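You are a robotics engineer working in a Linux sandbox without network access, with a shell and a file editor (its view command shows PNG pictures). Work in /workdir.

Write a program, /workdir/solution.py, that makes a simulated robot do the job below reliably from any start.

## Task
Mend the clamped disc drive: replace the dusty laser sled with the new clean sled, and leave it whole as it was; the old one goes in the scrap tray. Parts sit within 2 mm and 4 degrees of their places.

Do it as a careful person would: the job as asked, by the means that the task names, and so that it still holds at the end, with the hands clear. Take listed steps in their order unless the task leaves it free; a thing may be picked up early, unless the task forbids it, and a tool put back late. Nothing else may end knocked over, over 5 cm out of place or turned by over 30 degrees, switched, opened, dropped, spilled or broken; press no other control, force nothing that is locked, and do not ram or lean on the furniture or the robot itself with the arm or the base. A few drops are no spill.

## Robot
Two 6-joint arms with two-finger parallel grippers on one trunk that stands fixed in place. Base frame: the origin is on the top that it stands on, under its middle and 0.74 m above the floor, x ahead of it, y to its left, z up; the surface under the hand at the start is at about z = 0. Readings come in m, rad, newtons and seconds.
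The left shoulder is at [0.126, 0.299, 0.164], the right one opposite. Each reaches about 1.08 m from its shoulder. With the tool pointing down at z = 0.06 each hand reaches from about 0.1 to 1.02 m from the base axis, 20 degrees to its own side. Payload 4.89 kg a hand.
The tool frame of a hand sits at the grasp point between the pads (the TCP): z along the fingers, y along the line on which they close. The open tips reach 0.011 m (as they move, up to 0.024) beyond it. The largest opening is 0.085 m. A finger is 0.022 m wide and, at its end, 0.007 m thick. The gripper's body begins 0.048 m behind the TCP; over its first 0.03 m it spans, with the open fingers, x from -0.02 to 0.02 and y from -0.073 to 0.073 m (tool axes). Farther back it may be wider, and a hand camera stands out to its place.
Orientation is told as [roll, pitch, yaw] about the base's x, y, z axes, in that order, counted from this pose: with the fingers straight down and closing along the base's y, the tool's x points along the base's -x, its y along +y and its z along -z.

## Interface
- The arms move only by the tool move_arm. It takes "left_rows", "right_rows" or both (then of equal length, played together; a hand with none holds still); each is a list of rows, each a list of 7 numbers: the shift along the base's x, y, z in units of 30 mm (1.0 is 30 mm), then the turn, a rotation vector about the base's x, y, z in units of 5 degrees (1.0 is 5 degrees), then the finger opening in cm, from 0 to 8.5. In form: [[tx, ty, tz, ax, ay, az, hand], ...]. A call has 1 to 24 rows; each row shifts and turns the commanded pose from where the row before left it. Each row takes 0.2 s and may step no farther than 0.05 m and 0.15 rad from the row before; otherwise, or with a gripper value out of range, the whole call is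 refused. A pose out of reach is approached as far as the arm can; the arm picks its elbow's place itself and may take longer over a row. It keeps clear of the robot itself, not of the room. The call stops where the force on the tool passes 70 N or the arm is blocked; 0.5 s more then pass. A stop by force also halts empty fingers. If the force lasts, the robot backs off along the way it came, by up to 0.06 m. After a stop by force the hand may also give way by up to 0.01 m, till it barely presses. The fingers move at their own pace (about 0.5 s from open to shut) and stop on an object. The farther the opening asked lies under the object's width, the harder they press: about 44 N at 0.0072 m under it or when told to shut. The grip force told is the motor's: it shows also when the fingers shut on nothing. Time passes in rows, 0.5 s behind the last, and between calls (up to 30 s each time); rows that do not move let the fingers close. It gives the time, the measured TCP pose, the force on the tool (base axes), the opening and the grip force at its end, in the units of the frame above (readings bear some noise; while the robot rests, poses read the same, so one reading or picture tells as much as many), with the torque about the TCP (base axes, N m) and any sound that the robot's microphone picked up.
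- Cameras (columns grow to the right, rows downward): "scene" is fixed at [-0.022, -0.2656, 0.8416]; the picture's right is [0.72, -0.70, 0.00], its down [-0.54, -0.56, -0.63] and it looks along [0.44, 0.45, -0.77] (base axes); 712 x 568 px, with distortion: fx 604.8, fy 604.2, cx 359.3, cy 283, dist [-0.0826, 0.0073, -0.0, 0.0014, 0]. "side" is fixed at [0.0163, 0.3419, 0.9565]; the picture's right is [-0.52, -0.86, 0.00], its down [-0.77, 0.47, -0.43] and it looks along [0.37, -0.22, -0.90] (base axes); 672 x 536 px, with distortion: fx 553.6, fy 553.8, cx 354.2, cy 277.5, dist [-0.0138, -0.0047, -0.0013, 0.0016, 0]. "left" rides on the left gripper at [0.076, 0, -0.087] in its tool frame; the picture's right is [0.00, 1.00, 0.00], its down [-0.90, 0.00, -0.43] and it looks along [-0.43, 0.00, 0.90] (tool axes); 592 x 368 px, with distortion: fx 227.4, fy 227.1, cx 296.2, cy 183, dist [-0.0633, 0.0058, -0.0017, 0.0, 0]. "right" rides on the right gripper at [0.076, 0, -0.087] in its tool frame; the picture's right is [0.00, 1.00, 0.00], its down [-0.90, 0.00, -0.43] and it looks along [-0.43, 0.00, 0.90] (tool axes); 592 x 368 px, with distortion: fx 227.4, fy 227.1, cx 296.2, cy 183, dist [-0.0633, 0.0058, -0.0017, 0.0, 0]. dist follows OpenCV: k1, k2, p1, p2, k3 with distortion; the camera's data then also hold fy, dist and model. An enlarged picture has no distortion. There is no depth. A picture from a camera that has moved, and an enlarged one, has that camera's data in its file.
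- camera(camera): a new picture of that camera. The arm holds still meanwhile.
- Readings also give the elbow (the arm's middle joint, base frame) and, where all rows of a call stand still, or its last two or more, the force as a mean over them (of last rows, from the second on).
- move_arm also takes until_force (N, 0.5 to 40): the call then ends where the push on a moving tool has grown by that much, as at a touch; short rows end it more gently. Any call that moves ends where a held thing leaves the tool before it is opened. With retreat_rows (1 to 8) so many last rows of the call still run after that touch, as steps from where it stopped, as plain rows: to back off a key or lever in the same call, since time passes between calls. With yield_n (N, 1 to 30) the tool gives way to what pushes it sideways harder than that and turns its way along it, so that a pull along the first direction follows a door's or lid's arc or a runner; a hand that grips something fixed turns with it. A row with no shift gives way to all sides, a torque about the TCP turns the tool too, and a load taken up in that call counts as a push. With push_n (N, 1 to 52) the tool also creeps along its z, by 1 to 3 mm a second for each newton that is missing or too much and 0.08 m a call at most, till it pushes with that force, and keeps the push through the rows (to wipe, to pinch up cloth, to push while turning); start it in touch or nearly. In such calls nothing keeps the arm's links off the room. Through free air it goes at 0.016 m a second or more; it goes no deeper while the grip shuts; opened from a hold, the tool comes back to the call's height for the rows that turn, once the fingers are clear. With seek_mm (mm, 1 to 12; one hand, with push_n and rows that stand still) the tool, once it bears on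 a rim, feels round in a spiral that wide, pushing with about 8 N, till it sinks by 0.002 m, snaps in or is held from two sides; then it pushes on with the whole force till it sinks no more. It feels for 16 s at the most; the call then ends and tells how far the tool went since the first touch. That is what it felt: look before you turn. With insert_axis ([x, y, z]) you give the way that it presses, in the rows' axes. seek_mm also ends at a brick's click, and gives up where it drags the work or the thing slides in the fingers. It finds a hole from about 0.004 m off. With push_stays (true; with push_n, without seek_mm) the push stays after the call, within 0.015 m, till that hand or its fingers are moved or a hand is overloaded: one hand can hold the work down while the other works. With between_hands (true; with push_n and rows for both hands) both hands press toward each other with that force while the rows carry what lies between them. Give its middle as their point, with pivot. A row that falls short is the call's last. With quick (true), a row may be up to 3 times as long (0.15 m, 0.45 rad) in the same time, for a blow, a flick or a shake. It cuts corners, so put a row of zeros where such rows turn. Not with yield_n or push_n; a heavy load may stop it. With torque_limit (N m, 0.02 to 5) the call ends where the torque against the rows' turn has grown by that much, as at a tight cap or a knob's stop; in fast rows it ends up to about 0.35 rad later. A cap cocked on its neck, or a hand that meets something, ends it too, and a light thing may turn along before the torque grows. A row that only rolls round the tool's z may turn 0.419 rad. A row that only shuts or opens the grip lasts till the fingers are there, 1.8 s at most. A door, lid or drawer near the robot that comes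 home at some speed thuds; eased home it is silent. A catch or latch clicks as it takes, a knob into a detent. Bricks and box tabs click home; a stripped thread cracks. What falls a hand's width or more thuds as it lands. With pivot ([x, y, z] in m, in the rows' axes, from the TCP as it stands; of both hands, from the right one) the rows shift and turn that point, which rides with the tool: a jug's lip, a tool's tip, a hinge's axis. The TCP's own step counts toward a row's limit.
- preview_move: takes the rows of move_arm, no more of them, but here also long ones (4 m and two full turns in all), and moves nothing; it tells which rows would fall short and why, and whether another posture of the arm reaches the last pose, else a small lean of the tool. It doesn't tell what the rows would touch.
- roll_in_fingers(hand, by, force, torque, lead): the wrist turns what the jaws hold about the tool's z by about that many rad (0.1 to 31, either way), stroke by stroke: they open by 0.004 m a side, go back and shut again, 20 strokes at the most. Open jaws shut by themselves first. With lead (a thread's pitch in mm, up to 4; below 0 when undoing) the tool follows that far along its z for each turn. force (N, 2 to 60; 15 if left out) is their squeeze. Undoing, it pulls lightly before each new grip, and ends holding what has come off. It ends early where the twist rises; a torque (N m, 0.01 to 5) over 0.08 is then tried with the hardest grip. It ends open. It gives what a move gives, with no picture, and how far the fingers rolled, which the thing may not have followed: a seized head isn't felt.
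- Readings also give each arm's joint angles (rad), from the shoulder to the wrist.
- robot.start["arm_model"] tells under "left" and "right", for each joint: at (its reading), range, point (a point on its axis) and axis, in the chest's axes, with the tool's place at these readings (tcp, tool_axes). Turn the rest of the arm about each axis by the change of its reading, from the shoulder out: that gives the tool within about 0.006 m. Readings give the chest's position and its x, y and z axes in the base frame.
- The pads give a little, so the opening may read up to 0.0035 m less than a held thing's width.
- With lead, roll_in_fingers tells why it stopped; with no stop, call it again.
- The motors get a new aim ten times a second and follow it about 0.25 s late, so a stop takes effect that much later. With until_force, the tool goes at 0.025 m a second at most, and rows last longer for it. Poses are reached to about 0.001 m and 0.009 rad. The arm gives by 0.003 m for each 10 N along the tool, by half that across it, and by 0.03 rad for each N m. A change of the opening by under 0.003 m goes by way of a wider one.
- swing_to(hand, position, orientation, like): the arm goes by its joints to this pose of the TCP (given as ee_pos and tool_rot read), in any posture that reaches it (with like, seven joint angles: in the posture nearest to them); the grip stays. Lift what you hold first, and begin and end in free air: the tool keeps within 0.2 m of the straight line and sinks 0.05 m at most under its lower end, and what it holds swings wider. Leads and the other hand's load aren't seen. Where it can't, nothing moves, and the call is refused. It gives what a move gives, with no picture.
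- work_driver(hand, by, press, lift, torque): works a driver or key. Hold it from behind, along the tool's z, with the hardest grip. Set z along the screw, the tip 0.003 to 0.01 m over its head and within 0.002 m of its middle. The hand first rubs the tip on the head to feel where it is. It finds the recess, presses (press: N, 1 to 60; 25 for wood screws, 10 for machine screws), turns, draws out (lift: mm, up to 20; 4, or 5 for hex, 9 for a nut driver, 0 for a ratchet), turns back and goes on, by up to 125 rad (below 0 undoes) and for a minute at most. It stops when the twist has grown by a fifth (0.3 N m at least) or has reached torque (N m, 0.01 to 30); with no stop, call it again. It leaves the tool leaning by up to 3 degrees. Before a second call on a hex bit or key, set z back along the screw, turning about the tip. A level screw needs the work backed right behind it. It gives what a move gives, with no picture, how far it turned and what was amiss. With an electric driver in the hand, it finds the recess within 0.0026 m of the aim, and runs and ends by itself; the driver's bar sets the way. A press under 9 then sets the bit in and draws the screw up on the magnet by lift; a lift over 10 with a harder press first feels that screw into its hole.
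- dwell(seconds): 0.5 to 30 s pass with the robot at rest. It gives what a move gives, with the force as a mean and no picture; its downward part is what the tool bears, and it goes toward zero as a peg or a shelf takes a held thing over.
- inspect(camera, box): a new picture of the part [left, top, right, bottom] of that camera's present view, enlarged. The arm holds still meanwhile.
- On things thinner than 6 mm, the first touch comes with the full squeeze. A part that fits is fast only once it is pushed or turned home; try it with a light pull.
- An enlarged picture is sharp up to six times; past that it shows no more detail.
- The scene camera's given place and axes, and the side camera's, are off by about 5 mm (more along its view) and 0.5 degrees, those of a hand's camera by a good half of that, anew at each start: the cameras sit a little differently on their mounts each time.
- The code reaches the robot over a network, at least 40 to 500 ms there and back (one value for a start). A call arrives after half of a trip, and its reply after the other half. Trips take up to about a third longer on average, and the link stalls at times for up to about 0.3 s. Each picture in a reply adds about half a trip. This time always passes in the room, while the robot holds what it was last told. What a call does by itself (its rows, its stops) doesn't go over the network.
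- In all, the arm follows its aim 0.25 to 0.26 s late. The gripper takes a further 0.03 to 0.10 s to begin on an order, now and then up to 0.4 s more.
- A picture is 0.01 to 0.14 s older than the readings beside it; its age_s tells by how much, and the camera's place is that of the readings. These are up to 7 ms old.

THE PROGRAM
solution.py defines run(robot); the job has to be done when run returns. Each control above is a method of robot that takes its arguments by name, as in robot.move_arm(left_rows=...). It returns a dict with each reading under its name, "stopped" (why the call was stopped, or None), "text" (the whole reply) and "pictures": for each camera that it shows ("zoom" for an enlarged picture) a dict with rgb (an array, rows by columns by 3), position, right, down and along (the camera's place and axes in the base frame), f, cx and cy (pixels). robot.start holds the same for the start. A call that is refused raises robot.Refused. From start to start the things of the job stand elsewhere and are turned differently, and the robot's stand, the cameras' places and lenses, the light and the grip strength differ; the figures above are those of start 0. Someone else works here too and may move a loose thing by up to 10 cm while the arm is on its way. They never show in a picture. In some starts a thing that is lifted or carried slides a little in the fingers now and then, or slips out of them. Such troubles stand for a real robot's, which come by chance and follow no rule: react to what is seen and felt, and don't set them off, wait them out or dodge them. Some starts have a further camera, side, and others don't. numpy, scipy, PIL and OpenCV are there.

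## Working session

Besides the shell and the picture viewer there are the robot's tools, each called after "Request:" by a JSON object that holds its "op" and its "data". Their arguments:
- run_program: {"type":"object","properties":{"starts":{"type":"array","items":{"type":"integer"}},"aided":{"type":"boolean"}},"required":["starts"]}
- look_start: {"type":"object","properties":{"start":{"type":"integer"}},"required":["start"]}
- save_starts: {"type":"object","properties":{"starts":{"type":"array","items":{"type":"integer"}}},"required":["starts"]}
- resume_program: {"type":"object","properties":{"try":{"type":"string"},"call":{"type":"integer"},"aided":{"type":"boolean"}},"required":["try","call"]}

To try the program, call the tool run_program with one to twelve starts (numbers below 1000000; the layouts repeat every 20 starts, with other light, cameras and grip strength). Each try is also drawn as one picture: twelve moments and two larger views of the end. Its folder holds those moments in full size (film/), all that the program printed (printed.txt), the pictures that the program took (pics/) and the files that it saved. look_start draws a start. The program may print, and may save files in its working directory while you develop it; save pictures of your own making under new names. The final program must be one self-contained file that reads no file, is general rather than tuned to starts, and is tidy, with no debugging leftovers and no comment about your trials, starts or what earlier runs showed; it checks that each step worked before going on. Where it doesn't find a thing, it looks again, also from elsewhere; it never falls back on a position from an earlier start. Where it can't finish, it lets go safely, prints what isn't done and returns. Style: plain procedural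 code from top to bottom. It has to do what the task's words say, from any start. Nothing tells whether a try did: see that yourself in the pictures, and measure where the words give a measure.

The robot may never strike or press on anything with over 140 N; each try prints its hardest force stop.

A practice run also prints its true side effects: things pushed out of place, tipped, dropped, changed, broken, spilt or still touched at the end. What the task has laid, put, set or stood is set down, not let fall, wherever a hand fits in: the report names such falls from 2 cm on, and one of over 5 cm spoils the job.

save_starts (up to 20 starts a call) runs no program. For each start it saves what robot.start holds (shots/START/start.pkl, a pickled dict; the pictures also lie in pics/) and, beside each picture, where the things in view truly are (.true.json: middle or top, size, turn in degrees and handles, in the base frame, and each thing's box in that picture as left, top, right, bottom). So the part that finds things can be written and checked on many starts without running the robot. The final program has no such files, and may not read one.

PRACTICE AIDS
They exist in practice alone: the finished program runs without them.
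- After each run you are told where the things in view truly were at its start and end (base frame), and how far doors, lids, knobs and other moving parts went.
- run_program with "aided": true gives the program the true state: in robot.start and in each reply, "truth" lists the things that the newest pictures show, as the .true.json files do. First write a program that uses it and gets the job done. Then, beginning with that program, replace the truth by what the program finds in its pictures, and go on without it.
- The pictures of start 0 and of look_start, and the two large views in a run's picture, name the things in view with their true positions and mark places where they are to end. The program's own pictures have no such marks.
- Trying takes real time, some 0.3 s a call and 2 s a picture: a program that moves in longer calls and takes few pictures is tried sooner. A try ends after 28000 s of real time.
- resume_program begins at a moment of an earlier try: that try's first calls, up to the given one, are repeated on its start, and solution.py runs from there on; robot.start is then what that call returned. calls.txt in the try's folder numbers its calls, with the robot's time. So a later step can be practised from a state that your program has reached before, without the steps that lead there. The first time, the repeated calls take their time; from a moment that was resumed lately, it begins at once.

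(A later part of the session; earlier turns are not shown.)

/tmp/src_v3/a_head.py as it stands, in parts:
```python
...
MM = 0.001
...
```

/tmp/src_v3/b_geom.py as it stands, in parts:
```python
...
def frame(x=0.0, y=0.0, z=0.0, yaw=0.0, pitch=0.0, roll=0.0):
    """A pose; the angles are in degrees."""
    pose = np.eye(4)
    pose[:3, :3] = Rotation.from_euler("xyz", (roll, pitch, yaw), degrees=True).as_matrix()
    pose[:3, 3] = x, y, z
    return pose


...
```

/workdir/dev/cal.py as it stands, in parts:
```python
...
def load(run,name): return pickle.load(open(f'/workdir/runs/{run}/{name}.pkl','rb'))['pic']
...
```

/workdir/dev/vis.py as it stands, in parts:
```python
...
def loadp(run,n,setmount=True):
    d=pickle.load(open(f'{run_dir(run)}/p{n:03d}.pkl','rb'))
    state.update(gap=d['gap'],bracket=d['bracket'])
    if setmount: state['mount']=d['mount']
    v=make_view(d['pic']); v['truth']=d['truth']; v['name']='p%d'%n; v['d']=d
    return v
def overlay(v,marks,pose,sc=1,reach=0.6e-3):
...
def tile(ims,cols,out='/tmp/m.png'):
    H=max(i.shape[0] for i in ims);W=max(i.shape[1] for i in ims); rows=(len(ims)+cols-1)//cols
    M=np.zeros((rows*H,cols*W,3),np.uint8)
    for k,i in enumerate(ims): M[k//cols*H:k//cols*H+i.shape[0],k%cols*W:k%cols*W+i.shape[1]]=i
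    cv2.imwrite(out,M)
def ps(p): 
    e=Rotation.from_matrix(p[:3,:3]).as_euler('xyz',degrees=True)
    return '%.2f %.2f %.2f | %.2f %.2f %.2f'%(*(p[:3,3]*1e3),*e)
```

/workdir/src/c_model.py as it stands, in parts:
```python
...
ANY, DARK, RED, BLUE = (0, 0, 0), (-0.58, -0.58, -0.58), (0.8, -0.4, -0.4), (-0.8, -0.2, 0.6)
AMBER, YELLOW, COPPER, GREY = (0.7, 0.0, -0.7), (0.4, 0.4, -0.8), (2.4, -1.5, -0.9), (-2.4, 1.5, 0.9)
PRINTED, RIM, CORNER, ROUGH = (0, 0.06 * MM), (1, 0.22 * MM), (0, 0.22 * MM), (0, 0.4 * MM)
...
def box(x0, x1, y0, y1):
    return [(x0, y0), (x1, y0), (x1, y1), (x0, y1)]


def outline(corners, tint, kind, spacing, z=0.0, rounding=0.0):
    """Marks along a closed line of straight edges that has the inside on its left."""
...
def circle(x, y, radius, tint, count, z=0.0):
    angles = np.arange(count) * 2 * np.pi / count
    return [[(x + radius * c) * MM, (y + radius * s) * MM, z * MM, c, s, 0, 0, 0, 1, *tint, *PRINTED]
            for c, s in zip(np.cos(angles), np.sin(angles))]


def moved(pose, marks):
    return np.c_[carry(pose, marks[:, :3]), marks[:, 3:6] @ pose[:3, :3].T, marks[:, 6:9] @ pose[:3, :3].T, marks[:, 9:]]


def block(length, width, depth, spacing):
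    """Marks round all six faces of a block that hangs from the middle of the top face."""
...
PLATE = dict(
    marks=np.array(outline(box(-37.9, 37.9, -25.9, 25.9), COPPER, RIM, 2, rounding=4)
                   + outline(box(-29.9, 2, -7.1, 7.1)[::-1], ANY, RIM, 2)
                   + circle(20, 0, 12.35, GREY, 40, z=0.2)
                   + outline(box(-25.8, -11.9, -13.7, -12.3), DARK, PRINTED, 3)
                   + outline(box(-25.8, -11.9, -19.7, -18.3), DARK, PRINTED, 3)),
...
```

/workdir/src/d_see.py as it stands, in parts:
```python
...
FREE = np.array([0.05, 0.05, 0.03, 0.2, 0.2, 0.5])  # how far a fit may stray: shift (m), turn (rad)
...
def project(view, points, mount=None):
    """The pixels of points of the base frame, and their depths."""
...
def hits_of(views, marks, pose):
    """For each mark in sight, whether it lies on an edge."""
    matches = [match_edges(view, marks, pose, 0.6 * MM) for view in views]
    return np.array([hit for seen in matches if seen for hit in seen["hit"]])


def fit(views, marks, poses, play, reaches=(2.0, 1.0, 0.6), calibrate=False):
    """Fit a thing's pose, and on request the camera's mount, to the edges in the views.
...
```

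```bash
cd /workdir; cat src/h_job.py; cat dev/debug.py dev/x1.py dev/build.sh dev/lg.sh dev/show.py dev/vis.py
```

```text
# ---------------------------------------------------------------- the job

def survey():
    """Find the drive and all the things round it."""
    for _ in range(3):
        try:
            calibrate()
            for name in ("scrap tray", "bar mat", "block mat", "clean sled"):
                find(name)
            return
        except Mishap as mishap:
            print(f"looking round: {mishap}")
    raise Unfinished("the things couldn't be measured")


def lay_aside(name):
    """Put a part on its rest."""
    rest = rest_of(name)
    state["poses"].setdefault(name, state["poses"]["drive"] @ SEATS[name])
    if not any(bring(name, lambda: [(0, rest)], lambda pose: near(pose, rest, 0.008, 12), 3 * MM) for _ in range(8)):
        raise Unfinished(f"the {name} won't lie on its rest")


def scrap(name):
    """Put a part in the scrap tray."""
    def goals():
        x, y, z = (state["poses"]["scrap tray"] @ IN_TRAY)[:3, 3]
        return [(8 * ahead + detour / 20, frame(x + ahead, y, z) @ attitude)
                for ahead in (0.0, 0.012, 0.024) for detour, attitude in THINGS[name]["attitudes"]]

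    def inside(pose):
        points = carry(inv(find("scrap tray") @ IN_TRAY) @ pose, THINGS[name]["edges"][:, :3])
        return np.all(np.abs(points[:, :2]) < (0.063, 0.048)) and points[:, 2].min() < 0.0

    state["poses"].setdefault(name, state["poses"]["drive"] @ SEATS[name])
    if not any(bring(name, goals, inside, 3 * MM) for _ in range(8)):
        raise Unfinished(f"the {name} won't go in the scrap tray")


def sled_shows_in_window():
    """Whether the window of the seated deck plate shows the sled in its seat."""
    marks = SLED["marks"][np.abs(SLED["marks"][:, 1]) < 4.5 * MM]
    place = state["poses"]["drive"] @ SEATS["clean sled"]
    travel(vantage("clean sled", place))
    pose, quality = fit([photograph(marks, place, 0.012)], marks, [place], FLAT * (1, 1, 1, 1, 1, 0.05))
    return quality > 0.5 and near(pose, place, 1.5 * MM, 4)


def seat(name, beneath=()):
    """Put a part into its seat in the drive. If it won't go in, see to the parts beneath it again."""
    def seated(pose):
        return (near(pose, place, 1.4 * MM, 3) and abs(pose[2, 3] - place[2, 3]) < 1.1 * MM
                and (name != "lid" or state["latched"]))

    place = state["poses"]["drive"] @ SEATS[name]
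    for _ in range(8):
        if bring(name, lambda: [(0, place)], seated, 2 * MM) and (name != "deck plate" or sled_shows_in_window()):
            miss = inv(place) @ state["poses"][name]
            print(f"The {name} sits {norm(miss[:3, 3]) / MM:.1f} mm and {turn_of(miss):.1f} degrees from its place.")
            return
        if beneath:
            lay_aside(name)
            seat(beneath[0], beneath[1:])
    raise Unfinished(f"the {name} won't go into its seat")


def take_off_lid():
    """Lay the lid on its block; but first put the clean sled on its stand, if it lies too near."""
    if hindrance(rest_of("lid")) > 0.25:
        lay_aside("clean sled")
    lay_aside("lid")


def fit_clean_sled():
    """Seat the clean sled. If it has got under the lid's rim, the lid goes back on the drive for a while."""
    try:
        seat("clean sled")
    except Hidden as reason:
        if near(levelled(state["poses"]["clean sled"]), state["poses"]["drive"], 0.1, 360):
            raise
        print(f"Moving the lid: {reason}.")
        seat("lid")
        lay_aside("clean sled")
        lay_aside("lid")
        seat("clean sled")


def mend(to_do):
    park_right_arm()
    survey()
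    take_off_lid()
    to_do.remove("take off the lid")
    lay_aside("deck plate")
    to_do.remove("take out the deck plate")
    scrap("dusty sled")
    to_do.remove("scrap the dusty sled")
    fit_clean_sled()
    to_do.remove("fit the clean sled")
    seat("deck plate", ["clean sled"])
    to_do.remove("put back the deck plate")
    seat("lid", ["deck plate", "clean sled"])
    to_do[:] = ["make sure that the dusty sled is still in the tray"]
    scrap("dusty sled")


def run(robot):
    hand, lens = hand_pose(robot.start), lens_of(robot.start["pictures"]["left"])
    state.update(robot=robot, hand=hand, gap=robot.start["left_finger_gap"], opening=0.085, width=0.0, hang=0.025,
                 borne=False, failed=[], heard=[], latched=False, lens=lens, bracket=inv(hand) @ lens["camera"],
                 mount=np.eye(4), table=0.0, poses={})
    to_do = ["take off the lid", "take out the deck plate", "scrap the dusty sled", "fit the clean sled",
             "put back the deck plate", "shut the lid"]
    try:
        mend(to_do)
        print("The drive is mended, and the dusty sled lies in the scrap tray.")
    except (Unfinished, Mishap, robot.Refused) as reason:
        print(f"Stopped: {reason}. Not done: {'; '.join(to_do)}.")
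    try:
        if state["width"]:
            let_go(state["width"] + 0.012)
        move(raised(state["hand"], 0.25 - state["hand"][2, 3]))
    except (Mishap, robot.Refused) as reason:
        print(f"The hand couldn't be drawn back: {reason}.")


# ---- development hooks
import pickle, time, os
def ps(p):
    e=Rotation.from_matrix(p[:3,:3]).as_euler('xyz',degrees=True)
    return '%.2f %.2f %.2f | %.2f %.2f %.2f'%(*(p[:3,3]*1e3),*e)
DBG=dict(n=0,call=0,truth=[],t=0)
TRUE={'lid':'taped drive lid','deck plate':'deck plate','dusty sled':'dusty laser sled','clean sled':'clean sled','scrap tray':'scrap tray'}
def tr(name):
    for t in DBG['truth'] or []:
        if t['name']==TRUE.get(name): return '  TRUE %s yaw %s tilt %s z %s'%(t['centre'][:2],t['yaw']+90,t['tilt'],t['foot_top_z'])
    return ''
DROP,MAXDROPS=0.0,8
RNG=np.random.default_rng()
class Proxy:
    def __init__(s,r): s.r=r; s.start=r.start; s.Refused=r.Refused
    def __getattr__(s,k):
        def f(**a):
            rows=a.get('left_rows')
            if k=='move_arm' and DROP and state['width'] and rows and len(rows)>3 and np.hypot(*rows[0][:2])>0.3 and RNG.random()<DROP and DBG.get('drops',0)<MAXDROPS:
                i=RNG.integers(0,len(rows)-2); w=min(8.5,state['width']*100+1.2)
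                s.r.move_arm(left_rows=rows[:i]+[r[:6]+[w] for r in rows[i:i+2]])
                s.r.dwell(seconds=0.5)
                out=s.r.move_arm(left_rows=[[0.0]*6+[rows[0][6]]]*3); DBG['call']+=2; DBG['drops']=DBG.get('drops',0)+1
                out['stopped']='TEST DROP'
            else: out=getattr(s.r,k)(**a)
            DBG['call']+=1
            if 'truth' in out: DBG['truth']=out['truth']
            if 'time_s' in out: DBG['t']=out['time_s']
            if k=='move_arm':
                snd=[l for l in out['text'].splitlines() if l.startswith('heard')]
                if out['stopped'] or snd or np.abs(out['left_ft_force']).max()>3.5:
                    print('    #%d'%DBG['call'],out['left_ee_pos'],'F',out['left_ft_force'],'gap',out['left_finger_gap'],snd,(out['stopped'] or '')[:95].replace('the force on the tool changed by as much as was asked; the comman','TOUCH'))
            elif k=='preview_move':
                DBG['pv']=DBG.get('pv',0)+1
            else:
                DBG['n']+=1; pic=list(out['pictures'].values())[0]
                pickle.dump(dict(pic=pic,gap=state['gap'],mount=state['mount'],bracket=state['bracket'],truth=out.get('truth')),open('p%03d.pkl'%DBG['n'],'wb'))
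            return out
        return f
def hook(name,after,before=None):
    old=globals()[name]
    def new(*a,**k):
        if before: before(*a,**k)
        r=old(*a,**k); after(r,*a,**k); return r
    globals()[name]=new
def _fit(r,views,marks,poses,play,*a,**k):
    DBG['q']=r[1]; DBG.setdefault('qs',[]).append((len(views),r[1],r[0],play is FREE))
hook('fit',_fit)
def qs():
    out=' '.join('%s%.2f'%('J' if n>1 else '',q) for n,q,p,f in DBG.get('qs',[])); DBG['qs']=[]; return 'q '+out
def _measure(r,name,guess):
    free=[p for n,q,p,f in DBG.get('qs',[]) if n>1 and f]
    print('  measure',name,'p%d'%DBG['n'],ps(state['poses'][name]) if r else 'FAILED',('(free %s)'%ps(free[-1]).split(' ',2)[2] if free else ''),qs(),tr(name))
hook('measure',_measure)
hook('sight',lambda r,name,*a:print('  sight',name,'p%d'%DBG['n'],None if r is None else ps(r),qs()))
hook('measure_fallen',lambda r,name,*a:print('  fallen',name,'p%d'%DBG['n'],ps(state['poses'][name])+' T%d'%tilt_of(state['poses'][name]) if r else 'FAILED',tr(name),'\n     ',qs()))
hook('sled_shows_in_window',lambda r:print('  window p%d'%DBG['n'],r,ps(inv(state['poses']['drive']@SEATS['clean sled'])@DBG['qs'][-1][2]),qs(),tr('clean sled')))
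hook('calibrate',lambda r:print('CAL',ps(state['poses']['drive']),' mount',ps(state['mount']),qs(),tr('lid')))
hook('plan',lambda r,name,*a:print('PLAN',name,'t',DBG['t'],'#%d'%DBG['call'],'pv',DBG.pop('pv',0),'hand',ps(state['poses'][name]@r[0]['pose']).split('|')[1],'->',ps(r[1]@r[0]['pose']).split('|')[1],round(r[0]['opening']*1e3),'to',ps(r[1])))
hook('pick_up',lambda r,name,g:print('  picked p%d'%DBG['n'],'gap',state['gap'],'lacking %.1f'%(-1e3*(state['held']@g['pose'])[2,3]*-1),qs()))
def _inhand(r,name):
    held=DBG['held']
    print('  in hand p%d'%DBG['n'],'LOST' if state['held'] is held else 'change '+ps(inv(held)@state['held']),qs(),tr(name))
hook('look_in_hand',_inhand,lambda name:DBG.update(held=state['held']))
hook('set_down',lambda r,name,goal,lee:print('  set down',r,'miss',ps(inv(goal)@state['hand']@state['held'])))
_run=run
def run(robot):
    t=time.process_time()
    import sys,io
    real=sys.stdout; log=open('log.txt','w',buffering=1); sys.stdout=log
    try: _run(Proxy(robot))
    finally: sys.stdout=real
    for l in open('log.txt'):
        if not l.startswith((' ','PLAN','CAL','The ')): print(l,end='')
    print(' '.join(l.split(' sits ')[1].split(' degrees')[0].replace(' mm and ','/') for l in open('log.txt') if ' sits ' in l), 'MENDED' if 'is mended' in open('log.txt').read() else 'FAILED')
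    print('END t',DBG['t'],'calls',DBG['call'],'pics',DBG['n'],'cpu',round(time.process_time()-t))

def mend(to_do):
    park_right_arm(); survey(); take_off_lid()
    def put(name, place):
        find(name); keep=THINGS[name]['attitudes']
        ok=shift(name,[(-30,place)],3*MM); print('PUT',name,ok)
    lay_aside('deck plate')
    for name in ('deck plate','clean sled'):
        lay_aside(name)
        A=THINGS[name]['attitudes']; rest=rest_of(name)
        put(name,rest@A[4][1]); put(name,rest@A[6][1])
        if name=='deck plate':
            state['poses'][name]=rest
            find(name)
        else:
            d=state['poses']['drive']
            put(name,frame(d[0,3]-0.03,d[1,3]-0.15,state['table']+5.5*MM,40)@A[6][1])
            state['poses'][name]=frame(d[0,3]-0.01,d[1,3]-0.17,0.005)
        lay_aside(name)
#!/bin/bash
cd /workdir
if [ "$1" = final ]; then cat src/*.py > solution.py; else cat src/*.py dev/debug.py > solution.py; fi
python3 -c "import ast;ast.parse(open('solution.py').read())" && python3 -c "import solution" && wc -l solution.py; rm -rf __pycache__
#!/bin/bash
# short log: dev/lg.sh run_folder
grep -v "^      settle" /workdir/runs/$1/log.txt | sed -e 's/(free [^)]*)//' -e 's/ | 0.00 0.00 / | /' -e 's/stopped in row [0-9]* (left hand): //' -e 's/ tilt 0 z/ z/' | cut -c1-170
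import sys
exec(open('/workdir/dev/vis.py').read())
run='/workdir/runs/'+sys.argv[1]
ims=[overlay(loadp(run,int(n)),None,None) for n in sys.argv[2:]]
tile(ims,2)
import pickle,sys,glob
for f in sorted(glob.glob('/workdir/src/*.py')): exec(open(f).read())
state.update(mount=np.eye(4),table=0.0,poses={})
def run_dir(r): return glob.glob('/workdir/runs/%03d_*'%r)[0] if isinstance(r,int) else r
def loadp(run,n,setmount=True):
    d=pickle.load(open(f'{run_dir(run)}/p{n:03d}.pkl','rb'))
    state.update(gap=d['gap'],bracket=d['bracket'])
    if setmount: state['mount']=d['mount']
    v=make_view(d['pic']); v['truth']=d['truth']; v['name']='p%d'%n; v['d']=d
    return v
def overlay(v,marks,pose,sc=1,reach=0.6e-3):
    im=np.uint8(v['rgb'][:,:,::-1]).copy()
    c,_=cv2.findContours(v['free'],cv2.RETR_LIST,cv2.CHAIN_APPROX_NONE); cv2.drawContours(im,c,-1,(255,0,255),1)
    im=cv2.resize(im,None,fx=sc,fy=sc,interpolation=cv2.INTER_CUBIC)
    s=match_edges(v,marks,pose,reach) if marks is not None else None
    if s:
        for p,o in zip(project(v,carry(pose,s['marks'][:,:3]))[0],s['hit']): cv2.circle(im,tuple(np.int32(np.round((p+.5)*sc-.5))),1,(0,255,0) if o else (0,0,255),-1)
    cv2.putText(im,v['name'],(4,14),0,0.5,(0,255,255),1)
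    return im
def tile(ims,cols,out='/tmp/m.png'):
    H=max(i.shape[0] for i in ims);W=max(i.shape[1] for i in ims); rows=(len(ims)+cols-1)//cols
    M=np.zeros((rows*H,cols*W,3),np.uint8)
    for k,i in enumerate(ims): M[k//cols*H:k//cols*H+i.shape[0],k%cols*W:k%cols*W+i.shape[1]]=i
    cv2.imwrite(out,M)
def ps(p): 
    e=Rotation.from_matrix(p[:3,:3]).as_euler('xyz',degrees=True)
    return '%.2f %.2f %.2f | %.2f %.2f %.2f'%(*(p[:3,3]*1e3),*e)
```

```bash
cd /workdir; dev/lg.sh 020_start1 | tail -120; ls runs/020_start1 runs/020_start1/film
```

```text
  sight lid p2 350.03 219.34 35.70 | -0.24 0.37 -0.36 q 1.00
  measure lid p4 352.13 219.79 36.20 | -0.37  q 0.99 1.00 J0.76 J0.76   TRUE [0.356, 0.222] yaw 0.0 z [0.031, 0.054]
CAL 355.55 221.51 35.28 | 0.09  mount 0.94 0.80 1.68 | -0.39 0.29 -0.37 q 1.00 0.97 0.98 0.99 0.99 0.96 0.95 J0.96   TRUE [0.356, 0.222] yaw 0.0 z [0.031, 0.054]
  sight scrap tray p13 319.43 394.19 24.13 | 1.09 0.13 0.22 q 0.99 0.99
  measure scrap tray p15 319.89 394.75 23.98 | 0.08  q 1.00 1.00 1.00 J1.00 J1.00   TRUE [0.32, 0.395] yaw 0.0 z [0.0, 0.025]
  sight bar mat p17 464.81 421.36 1.88 | -0.11 0.15 -0.00 q 1.00 0.53
  measure bar mat p19 464.88 420.75 1.76 | -0.01  q 0.53 1.00 1.00 J1.00 J1.00 
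  sight block mat p22 None q 0.35 0.41 0.35 0.41
  sight block mat p24 383.82 -130.45 1.81 | 0.13 0.10 0.05 q 0.52 0.87
  measure block mat p26 383.04 -130.33 2.04 | 0.08  q 0.56 1.00 1.00 J1.00 J1.00 
  sight clean sled p28 301.35 -122.48 7.83 | -3.49 4.01 -0.51 q 1.00
  measure clean sled p30 301.37 -122.55 7.87 | -0.54  q 1.00 1.00 J1.00 J1.00   TRUE [0.301, -0.122] yaw -1.0 z [0.003, 0.009]
  measure lid p32 355.62 221.75 35.27 | 0.13  q 1.00 0.99 J0.98 J0.98   TRUE [0.356, 0.222] yaw 0.0 z [0.031, 0.054]
PLAN lid t 74.8 #62 pv 2 hand  0.00 0.00 -89.87 ->  0.00 0.00 -89.92 22 to 419.74 -130.27 16.94 | 0.08
    #76 [0.359, 0.2215, 0.062] F [-0.3, 0.2, 0.4] gap 0.0028 ['heard: pop'] 
  picked p33 gap 0.0028 lacking 0.0 q 0.97
  in hand p34 change -0.14 0.32 -4.19 | -0.04 -0.14 0.08 q 0.98 0.98 0.98 0.46   TRUE [0.421, -0.129] yaw 0.0 z [0.052, 0.076]
  in hand p35 change 0.06 0.07 0.06 | 0.00 -0.00 0.02 q 1.00 1.00 0.45 0.21   TRUE [0.42, -0.13] yaw 0.0 z [0.023, 0.046]
    #89 [0.4235, -0.1305, 0.0491] F [0.1, 0.2, 0.8] gap 0.0028 [] TOUCH
  set down True miss 0.11 0.23 0.68 | 0.07 -0.03 -0.06
  measure lid p37 419.82 -130.26 17.46 | -0.03  q 0.98 0.99 J0.97 J0.97   TRUE [0.42, -0.13] yaw 0.0 z [0.013, 0.036]
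  measure deck plate p39 335.29 221.73 31.95 | -0.18  q 0.99 1.00 J0.90 J0.91   TRUE [0.335, 0.222] yaw 0.0 z [0.025, 0.033]
PLAN deck plate t 129.1 #104 pv 2 hand  0.00 0.00 -0.18 ->  0.00 0.00 -0.01 64 to 465.37 384.55 17.56 | -0.01
    #114 [0.3351, 0.221, 0.0432] F [-0.2, 0.3, -0.4] gap 0.0646 [] TOUCH
  picked p40 gap 0.0519 lacking 0.0 q 1.00
  in hand p41 change 0.44 0.02 0.33 | -0.51 -0.35 -0.18 q 0.98 0.98 0.21 0.06   TRUE [0.465, 0.384] yaw 0.0 z [0.05, 0.058]
  in hand p42 change -0.05 -0.00 0.07 | 0.14 0.07 -0.02 q 0.99 0.99 0.32 0.17   TRUE [0.465, 0.385] yaw 0.0 tilt 1 z [0.022, 0.031]
    #130 [0.4649, 0.3849, 0.0329] F [-0.7, 0.6, 0.8] gap 0.0519 [] TOUCH
  set down True miss 0.37 -0.17 1.24 | -0.14 -0.11 0.10
  measure deck plate p44 465.65 384.13 18.18 | 0.19  q 1.00 1.00 J1.00 J1.00   TRUE [0.466, 0.384] yaw 0.0 z [0.011, 0.019]
  measure deck plate p46 465.58 384.04 18.34 | 0.15  q 1.00 1.00 J1.00 J1.00   TRUE [0.466, 0.384] yaw 0.0 z [0.011, 0.019]
  measure deck plate p48 465.67 384.09 18.20 | 0.16  q 1.00 1.00 J1.00 J1.00   TRUE [0.466, 0.384] yaw 0.0 z [0.011, 0.019]
PLAN deck plate t 185.9 #150 pv 2 hand  0.00 33.00 -89.84 ->  -0.00 -57.00 -90.01 84 to 465.37 388.05 36.56 | -90.00 0.00 -0.01
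  picked p49 gap 0.076 lacking -0.0 q 1.00
  in hand p50 change -0.15 1.36 -0.07 | -0.65 -0.84 -0.16 q 0.98 0.98 0.39 0.18   TRUE [0.466, 0.384] yaw 132.0 tilt 90 z [0.075, 0.127]
  in hand p51 change -0.01 -0.01 -0.11 | -0.30 -0.20 0.02 q 0.98 0.35 0.31 0.23   TRUE [0.465, 0.386] yaw 20.0 tilt 90 z [0.021, 0.073]
    #183 [0.4653, 0.3931, 0.0456] F [-0.1, 0.1, 0.3] gap 0.076 [] TOUCH
  set down True miss -0.03 -0.20 -0.39 | 0.36 0.07 -0.06
PUT deck plate True
  fallen deck plate p56 465.99 388.39 34.66 | 89.75 0.21 178.87 T89   TRUE [0.465, 0.385] yaw 175.0 tilt 90 z [0.011, 0.063] 
      q J0.60 J0.39 J0.58 J0.36 J0.53 J0.56 J0.49 J0.33 J0.25 J0.62 J0.29 J0.33 J0.48 J0.30 J0.32 J0.52
PLAN deck plate t 256.8 #225 pv 27 hand  -0.38 56.75 88.56 ->  0.00 -33.00 89.99 84 to 465.37 384.55 17.56 | 179.99
  picked p57 gap 0.076 lacking -0.0 q 0.59
  in hand p58 LOST q 0.29 0.62 0.52 0.49   TRUE [0.465, 0.384] yaw 0.0 z [0.096, 0.104]
  in hand p59 LOST q 0.67 0.66 0.48 0.51   TRUE [0.465, 0.383] yaw 0.0 z [0.019, 0.028]
    #256 [0.4653, 0.3768, 0.0242] F [-0.1, 0.5, 4.3] gap 0.076 [] 
    #257 [0.4653, 0.3768, 0.0241] F [-0.6, -0.1, 1.7] gap 0.076 [] TOUCH
  set down True miss -0.24 -0.11 2.24 | 0.28 0.19 0.07
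PUT deck plate True
  measure deck plate p61 465.61 383.82 17.83 | -0.16  q 1.00 1.00 J1.00 J1.00   TRUE [0.466, 0.384] yaw 0.0 z [0.011, 0.019]
  measure deck plate p63 465.73 383.83 17.60 | -0.16  q 1.00 1.00 J1.00 J1.00   TRUE [0.466, 0.384] yaw 0.0 z [0.011, 0.019]
  measure clean sled p65 301.40 -122.66 7.52 | -0.56  q 1.00 1.00 J1.00 J1.00   TRUE [0.301, -0.122] yaw -1.0 z [0.003, 0.009]
PLAN clean sled t 339.2 #276 pv 2 hand  0.00 0.00 89.44 ->  0.00 0.00 90.08 35 to 299.19 -90.45 17.34 | 0.08
    #293 [0.3015, -0.1227, 0.0263] F [0.0, 0.5, 0.1] gap 0.0348 [] TOUCH
  picked p66 gap 0.024 lacking -0.3 q 1.00
  in hand p67 change -0.02 -0.22 0.93 | 0.04 0.24 0.52 q 1.00 1.00 0.40 0.41   TRUE [0.298, -0.09] yaw 1.0 z [0.05, 0.056]
  in hand p68 change 0.00 -0.05 0.04 | -0.03 -0.11 -0.03 q 1.00 1.00 0.40 0.29   TRUE [0.299, -0.091] yaw 0.0 z [0.022, 0.029]
    #311 [0.299, -0.0901, 0.0377] F [0.3, -0.2, 0.0] gap 0.024 [] TOUCH
  set down True miss -0.15 0.01 0.84 | -0.22 -0.04 0.08
  measure clean sled p70 299.05 -90.69 17.51 | 0.10  q 1.00 1.00 J1.00 J1.00   TRUE [0.299, -0.09] yaw 0.0 z [0.013, 0.019]
  measure clean sled p72 298.93 -90.53 17.58 | 0.15  q 1.00 1.00 J0.84 J0.79   TRUE [0.299, -0.09] yaw 0.0 z [0.013, 0.019]
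PLAN clean sled t 407.9 #327 pv 2 hand  0.00 -33.00 0.15 ->  -0.00 57.00 90.08 54 to 299.18 -87.95 24.34 | -90.08 90.00 0.00
  picked p73 gap 0.0419 lacking 0.0 q 0.90
  in hand p74 change -2.52 -0.21 1.09 | 2.31 -0.33 3.15 q 0.91 0.91 0.91 0.43   TRUE [0.299, -0.089] yaw 89.0 tilt 90 z [0.071, 0.095]
  in hand p75 change 0.61 -0.05 -0.24 | -0.20 -0.10 -0.48 q 0.93 0.93 0.44 0.39   TRUE [0.299, -0.092] yaw 91.0 tilt 90 z [0.019, 0.045]
    #347 [0.2975, -0.0761, 0.0425] F [-0.1, 0.3, -0.5] gap 0.0419 [] the arm was blocked (forearm on something outside); the commanded
  in hand p76 change -0.66 0.03 0.25 | 0.19 0.12 0.48 q 0.92 0.92 0.92 0.53   TRUE [0.3, -0.091] yaw 91.0 tilt 90 z [0.069, 0.095]
  in hand p77 change 0.84 -0.04 -0.31 | -0.21 -0.17 -0.56 q 0.94 0.94 0.44 0.39   TRUE [0.299, -0.09] yaw 91.0 tilt 90 z [0.019, 0.045]
    #354 [0.2977, -0.0754, 0.0433] F [-1.1, -0.3, -0.7] gap 0.0419 [] the arm was blocked (forearm on something outside); the commanded
  in hand p78 change -0.61 0.02 0.23 | 0.19 0.11 0.49 q 0.91 0.91 0.91 0.41   TRUE [0.299, -0.091] yaw 90.0 tilt 90 z [0.069, 0.095]
  in hand p79 change 0.35 -0.00 -0.14 | -0.14 -0.04 -0.37 q 0.94 0.92 0.45 0.39   TRUE [0.299, -0.091] yaw 91.0 tilt 91 z [0.021, 0.047]
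    #361 [0.2982, -0.0756, 0.0451] F [-0.5, 1.0, 0.0] gap 0.0419 [] the arm was blocked (forearm on something outside); the commanded
  set down False miss -10.92 -0.30 -0.41 | -0.10 0.42 -0.50
clean sled: it doesn't go all the way down
  in hand p80 change 1.35 0.01 -0.51 | -0.84 0.16 -2.41 q 0.98 0.47 0.61 0.48   TRUE [0.3, -0.091] yaw -2.0 tilt 1 z [0.073, 0.08]
  in hand p81 change 0.23 0.01 -0.07 | 0.01 -0.06 0.03 q 0.97 0.58 0.31 0.16   TRUE [0.3, -0.09] yaw 0.0 z [0.022, 0.029]
    #382 [0.287, -0.0899, 0.0313] F [-0.4, 0.5, 0.4] gap 0.0419 [] TOUCH
  set down True miss -0.23 0.23 0.70 | -0.17 0.36 0.41
PUT clean sled False
  measure clean sled p83 298.30 -90.33 18.09 | 0.47  q 1.00 1.00 J1.00 J1.00   TRUE [0.298, -0.09] yaw 0.0 z [0.013, 0.019]
PLAN clean sled t 503.8 #394 pv 2 hand  0.00 0.00 0.47 ->  0.00 0.00 -89.92 54 to 299.19 -90.45 17.34 | -89.92
  picked p84 gap 0.0418 lacking 0.0 q 1.00
  in hand p85 change 0.17 -0.08 0.24 | -1.30 -0.61 0.16 q 1.00 1.00 0.26 0.28   TRUE [0.3, -0.091] yaw -90.0 tilt 1 z [0.048, 0.055]
  in hand p86 change 0.08 -0.01 -0.06 | -0.04 -0.03 0.03 q 1.00 1.00 0.17 0.15   TRUE [0.299, -0.089] yaw 270.0 z [0.024, 0.031]
    #427 [0.2992, -0.0898, 0.0359] F [0.5, -0.4, 1.1] gap 0.0418 [] TOUCH
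  set down True miss 0.10 -0.35 0.54 | 0.03 -0.01 -0.21
PUT clean sled True
  measure clean sled p88 299.15 -90.68 17.18 | -90.09  q 1.00 1.00 J1.00 J1.00   TRUE [0.299, -0.09] yaw 270.0 z [0.013, 0.019]
PLAN clean sled t 563.6 #439 pv 2 hand  0.00 0.00 -0.09 ->  0.00 0.00 90.08 35 to 299.19 -90.45 17.34 | 0.08
  picked p89 gap 0.0239 lacking 0.0 q 1.00
  in hand p90 change 0.00 -0.98 0.87 | -0.39 0.49 0.48 q 1.00 1.00 0.41 0.37   TRUE [0.299, -0.09] yaw 0.0 tilt 1 z [0.05, 0.057]
  in hand p91 change -0.00 -0.02 0.03 | -0.01 -0.07 -0.04 q 1.00 1.00 0.39 0.27   TRUE [0.3, -0.09] yaw 0.0 z [0.021, 0.028]
    #464 [0.2989, -0.0894, 0.0373] F [-0.5, -1.4, 1.6] gap 0.0239 [] TOUCH
  set down True miss -0.10 0.05 0.69 | -0.39 0.14 -0.15
PUT clean sled True
  measure clean sled p92 FAILED  q    TRUE [0.299, -0.09] yaw 0.0 z [0.013, 0.019]
  sight clean sled p94 299.52 -90.61 17.64 | 0.40 -0.08 0.01 q 1.00
  measure clean sled p96 298.99 -90.71 18.15 | -0.02  q 1.00 1.00 J1.00 J1.00   TRUE [0.299, -0.09] yaw 0.0 z [0.013, 0.019]
The drive is mended, and the dusty sled lies in the scrap tray.
runs/020_start1:
calls.txt
film
film.png
log.txt
p001.pkl
p002.pkl
p003.pkl
p004.pkl
p005.pkl
p006.pkl
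p007.pkl
p008.pkl
p009.pkl
p010.pkl
p011.pkl
p012.pkl
p013.pkl
p014.pkl
p015.pkl
p016.pkl
p017.pkl
p018.pkl
p019.pkl
p020.pkl
p021.pkl
p022.pkl
p023.pkl
p024.pkl
p025.pkl
p026.pkl
p027.pkl
p028.pkl
p029.pkl
p030.pkl
p031.pkl
p032.pkl
p033.pkl
p034.pkl
p035.pkl
p036.pkl
p037.pkl
p038.pkl
p039.pkl
p040.pkl
p041.pkl
p042.pkl
p043.pkl
p044.pkl
p045.pkl
p046.pkl
p047.pkl
p048.pkl
p049.pkl
p050.pkl
p051.pkl
p052.pkl
p053.pkl
p054.pkl
p055.pkl
p056.pkl
p057.pkl
p058.pkl
p059.pkl
p060.pkl
p061.pkl
p062.pkl
p063.pkl
p064.pkl
p065.pkl
p066.pkl
p067.pkl
p068.pkl
p069.pkl
p070.pkl
p071.pkl
p072.pkl
p073.pkl
p074.pkl
p075.pkl
p076.pkl
p077.pkl
p078.pkl
p079.pkl
p080.pkl
p081.pkl
p082.pkl
p083.pkl
p084.pkl
p085.pkl
p086.pkl
p087.pkl
p088.pkl
p089.pkl
p090.pkl
p091.pkl
p092.pkl
p093.pkl
p094.pkl
p095.pkl
p096.pkl
pics
printed.txt
solution.py

runs/020_start1/film:
00_0s.png
01_22s.png
02_61s.png
03_85s.png
04_108s.png
05_142s.png
06_201s.png
07_249s.png
08_313s.png
09_387s.png
10_531s.png
11_623s.png
```

```bash
cd /workdir; sed -n 340,350p runs/020_start1/calls.txt | cut -c1-600; python3 -c "
import pickle,pprint
s=pickle.load(open('shots/1/start.pkl','rb'))
pprint.pprint(s['arm_model']['left'])
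print(s['text'][:1500])
"
```

```text
340 430.6 s move_arm
341 432.3 s move_arm
342 437.8 s move_arm
343 438.9 s move_arm
344 439.0 s inspect
345 442.5 s move_arm
346 442.6 s inspect
347 444.4 s move_arm
348 446.1 s move_arm
349 447.1 s move_arm
350 448.2 s move_arm
{'at': [-0.73321, -0.19478, 0.0, 1.95233, 1.75772, 1.57062, -0.73356],
 'axis': [[0.0, 0.0, -1.0],
          [-0.6692, 0.743, 0.0],
          [0.0, 0.0, 0.0],
          [-0.6692, 0.743, 0.0],
          [0.6692, -0.743, 0.0],
          [0.743, 0.6692, 0.0003],
          [-0.0003, -0.0001, 1.0]],
 'point': [[0.06, 0.42, 0.0],
           [0.1524, 0.3175, 0.0],
           [0.1524, 0.3175, 0.0],
           [0.0035, 0.3597, 0.417],
           [0.2898, 0.6175, 0.3443],
           [0.3747, 0.5231, 0.3443],
           [0.4491, 0.5901, 0.2443]],
 'range': [[-2.96706, 2.96706],
           [-1.65806, 1.95477],
           [0.0, 0.0],
           [0.03491, 2.86234],
           [-1.15192, 4.76475],
           [-2.96706, 2.96706],
           [-3.05433, 3.05433]],
 'slides': [False, False, False, False, False, False, False],
 'tcp': [0.4491, 0.5901, 0.1023],
 'tool_axes': [[-1.0, 0.0003, -0.0003],
               [0.0003, 1.0, 0.0001],
               [0.0003, 0.0001, -1.0]]}
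time_s: 0.0
left_ee_pos: [0.4493, 0.5899, 0.2661]
left_tool_rot: [0.0, 0.0, 0.0]
left_ft_force: [0.3, 0.6, -0.4]
left_moment: [0.02, 0.02, -0.01]
left_finger_gap: 0.0853
left_gripper_force: 0.1
left_joint angles: [-0.733, -0.195, 0.0, 1.953, 1.758, 1.571, -0.733]
left_elbow: [0.0044, 0.3599, 0.5805]
right_ee_pos: [0.4717, 0.0512, 0.2834]
right_tool_rot: [0.0, 0.0, 0.0]
right_ft_force: [0.0, 0.4, 0.0]
right_moment: [0.0, -0.01, 0.04]
right_finger_gap: 0.0853
right_gripper_force: 0.0
right_joint angles: [0.637, 0.291, 0.0, 1.396, 1.688, 1.571, 0.637]
right_elbow: [0.156, -0.3438, 0.572]
chest position: [0.0, -0.0, 0.1639]
chest axes: [[1.0, -0.0004, 0.0], [0.0004, 1.0, 0.0], [0.0, 0.0, 1.0]]
```

View /workdir/runs/020_start1/film.png

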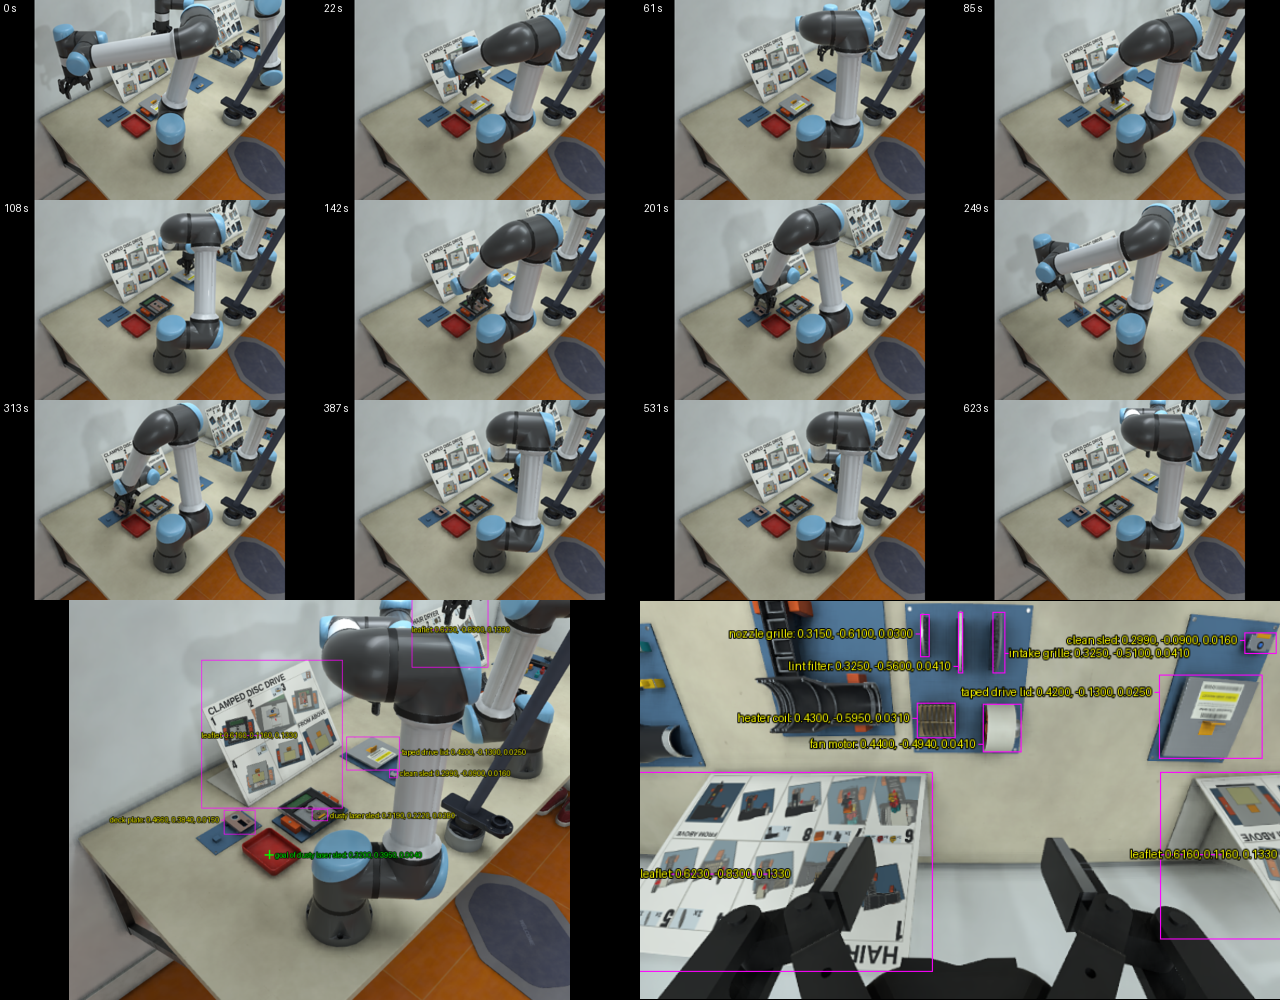

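```bash
cd /workdir; grep -l "blocked" runs/*/log.txt; cat > dev/t17.py <<'E'
exec(open('/workdir/dev/vis.py').read())
vs=[loadp(20,n) for n in range(52,57)]
pose=frame(0.46537,0.38805,0.03656,-0.01,0,-90)
marks=PLATE['edges']
p,q=fit(vs,marks,[pose]*5,FREE,(3,2.0,1.0,0.6)); print(ps(p),q)
ims=[]
for v in vs:
    im=overlay(v,marks,p,2); c=project(v,p[:3,3][None])[0][0]*2
    x,y=int(c[0]),int(c[1]); ims.append(im[max(0,y-220):y+220,max(0,x-260):x+260])
tile(ims,3)
E
python3 dev/t17.py
```

```text
runs/020_start1/log.txt
465.91 388.39 34.68 | -89.75 -0.14 -1.09 0.7277777777777777
```

View /tmp/m.png

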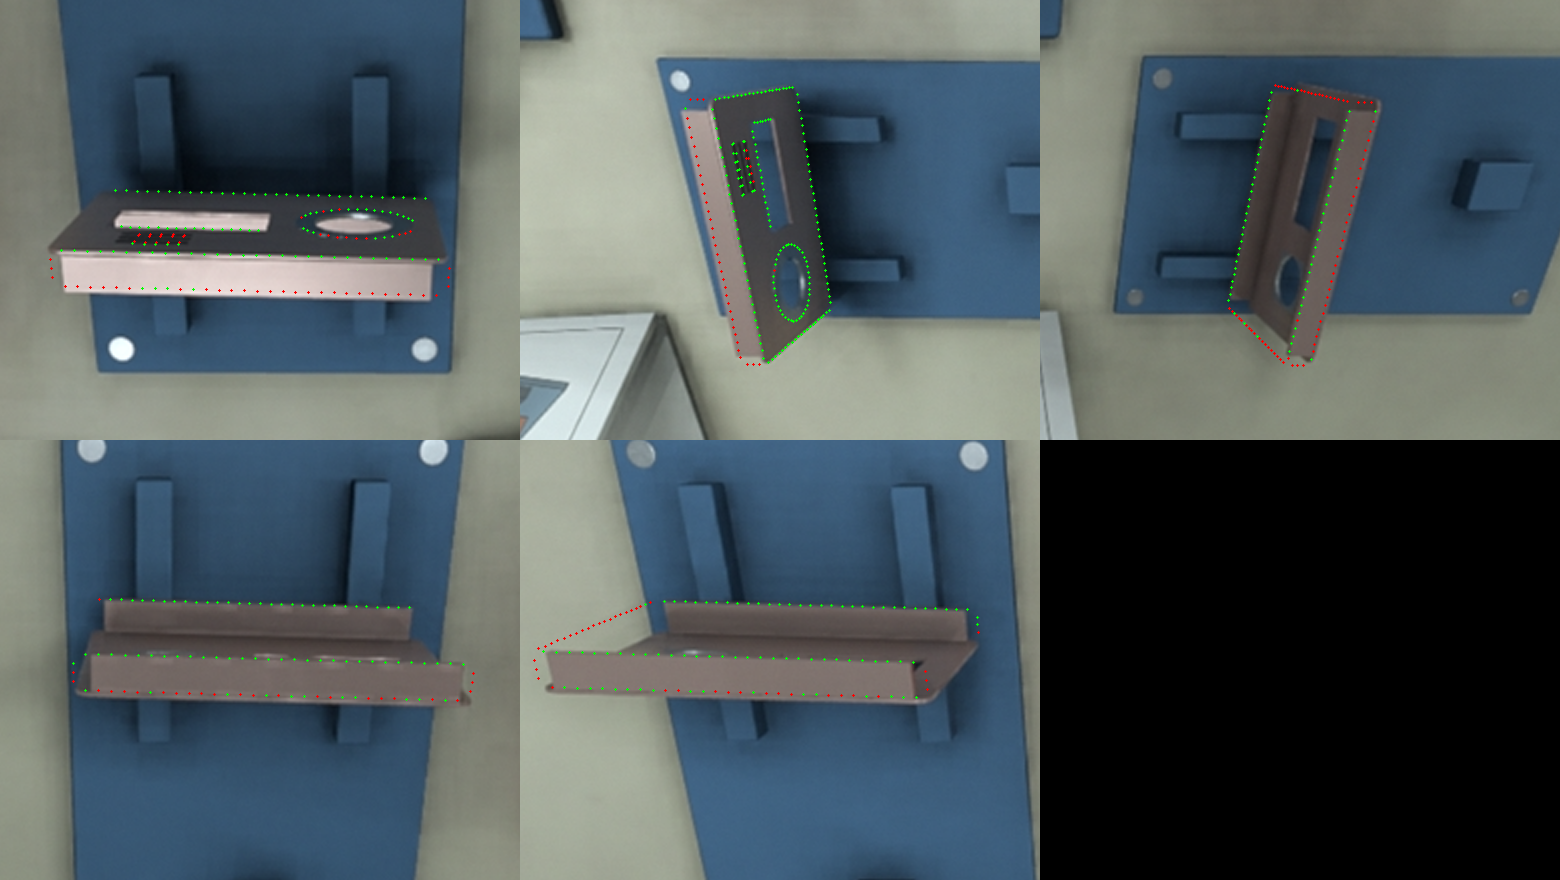

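```bash
cd /workdir; cat > dev/t17.py <<'E'
exec(open('/workdir/dev/vis.py').read())
vs=[loadp(20,n) for n in range(52,57)]
pose=frame(0.46537,0.38805,0.03656,-0.01,0,-90)
def model(L=70,D=8,t=1.4,r=7,W=51.6,wx=(-29.9,2,7.1),S=75.6):
    sk=block(L,W,D,2.5); sk=sk[(np.abs(sk[:,1])>(W/2-0.1)*MM)&(sk[:,8]<0.5)]
    top=np.array(outline(box(-S/2,S/2,-25.8,25.8),ANY,CORNER,2.5,rounding=2))
    under=np.r_[top[np.abs(top[:,3])>0.5],outline(box(wx[0],wx[1],-wx[2],wx[2])[::-1],ANY,RIM,2.5),np.array(circle(20,0,r,ANY,20))]
    return np.r_[sk,top,moved(frame(z=-t*MM,roll=180),under),PLATE["marks"][PLATE["marks"][:, 9] != COPPER[0]]]
P=dict(L=70,D=8,t=1.4,r=7,W=51.6,S=75.6)
p=pose
for it in range(2):
  p,q=fit(vs,model(**P),[p]*5,FREE,(3,2.0,1.0,0.6)); print(ps(p),q)
  for k,vals in dict(L=np.arange(66,74,.5),D=np.arange(6.5,9.5,.25),t=np.arange(0.4,2.6,.2),r=np.arange(5,10,.25),W=np.arange(50,53,.25),S=np.arange(74.6,77,.25)).items():
    sc=[hits_of(vs,model(**dict(P,**{k:v})),p).mean() for v in vals]
    print(k,' '.join('%.2f:%.3f'%(v,s) for v,s in zip(vals,sc))); P[k]=vals[np.argmax(np.convolve(sc,[1,2,1],'same'))]
print(P)
marks=model(**P)
ims=[]
for v in vs:
    im=overlay(v,marks,p,3); c=project(v,p[:3,3][None])[0][0]*3
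    x,y=int(c[0]),int(c[1]); ims.append(im[max(0,y-260):y+260,max(0,x-340):x+340])
tile(ims,3)
E
python3 dev/t17.py
```

```text
465.45 389.01 36.24 | -89.79 -0.05 -1.06 0.8317560462670873
L 66.00:0.790 66.50:0.795 67.00:0.796 67.50:0.799 68.00:0.799 68.50:0.811 69.00:0.822 69.50:0.834 70.00:0.832 70.50:0.831 71.00:0.829 71.50:0.818 72.00:0.811 72.50:0.807 73.00:0.805 73.50:0.804
D 6.50:0.645 6.75:0.638 7.00:0.606 7.25:0.699 7.50:0.780 7.75:0.818 8.00:0.832 8.25:0.859 8.50:0.864 8.75:0.755 9.00:0.703 9.25:0.673
t 0.40:0.845 0.60:0.849 0.80:0.862 1.00:0.863 1.20:0.860 1.40:0.859 1.60:0.845 1.80:0.835 2.00:0.836 2.20:0.824 2.40:0.816
r 5.00:0.852 5.25:0.853 5.50:0.852 5.75:0.853 6.00:0.854 6.25:0.855 6.50:0.854 6.75:0.859 7.00:0.863 7.25:0.863 7.50:0.863 7.75:0.861 8.00:0.856 8.25:0.855 8.50:0.853 8.75:0.850 9.00:0.851 9.25:0.855 9.50:0.854 9.75:0.852
W 50.00:0.880 50.25:0.881 50.50:0.877 50.75:0.877 51.00:0.879 51.25:0.873 51.50:0.865 51.75:0.859 52.00:0.857 52.25:0.854 52.50:0.837 52.75:0.826
S 74.60:0.869 74.85:0.871 75.10:0.870 75.35:0.874 75.60:0.881 75.85:0.886 76.10:0.885 76.35:0.871 76.60:0.868 76.85:0.869
465.36 389.07 36.61 | -89.80 0.22 -1.17 0.8696109358569927
L 66.00:0.828 66.50:0.833 67.00:0.832 67.50:0.837 68.00:0.832 68.50:0.842 69.00:0.866 69.50:0.872 70.00:0.870 70.50:0.868 71.00:0.863 71.50:0.854 72.00:0.850 72.50:0.842 73.00:0.842 73.50:0.844
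D 6.50:0.652 6.75:0.653 7.00:0.658 7.25:0.653 7.50:0.743 7.75:0.785 8.00:0.838 8.25:0.872 8.50:0.878 8.75:0.812 9.00:0.760 9.25:0.702
t 0.40:0.858 0.60:0.854 0.80:0.855 1.00:0.872 1.20:0.872 1.40:0.875 1.60:0.863 1.80:0.854 2.00:0.850 2.20:0.842 2.40:0.839
r 5.00:0.859 5.25:0.861 5.50:0.862 5.75:0.862 6.00:0.861 6.25:0.863 6.50:0.868 6.75:0.870 7.00:0.871 7.25:0.872 7.50:0.872 7.75:0.869 8.00:0.865 8.25:0.862 8.50:0.861 8.75:0.858 9.00:0.856 9.25:0.858 9.50:0.858 9.75:0.858
W 50.00:0.873 50.25:0.872 50.50:0.868 50.75:0.866 51.00:0.858 51.25:0.848 51.50:0.841 51.75:0.833 52.00:0.829 52.25:0.809 52.50:0.799 52.75:0.789
S 74.60:0.853 74.85:0.853 75.10:0.856 75.35:0.864 75.60:0.871 75.85:0.872 76.10:0.864 76.35:0.853 76.60:0.853 76.85:0.851
{'L': np.float64(69.5), 'D': np.float64(8.25), 't': np.float64(1.2000000000000002), 'r': np.float64(7.25), 'W': np.float64(50.25), 'S': np.float64(75.85)}
```

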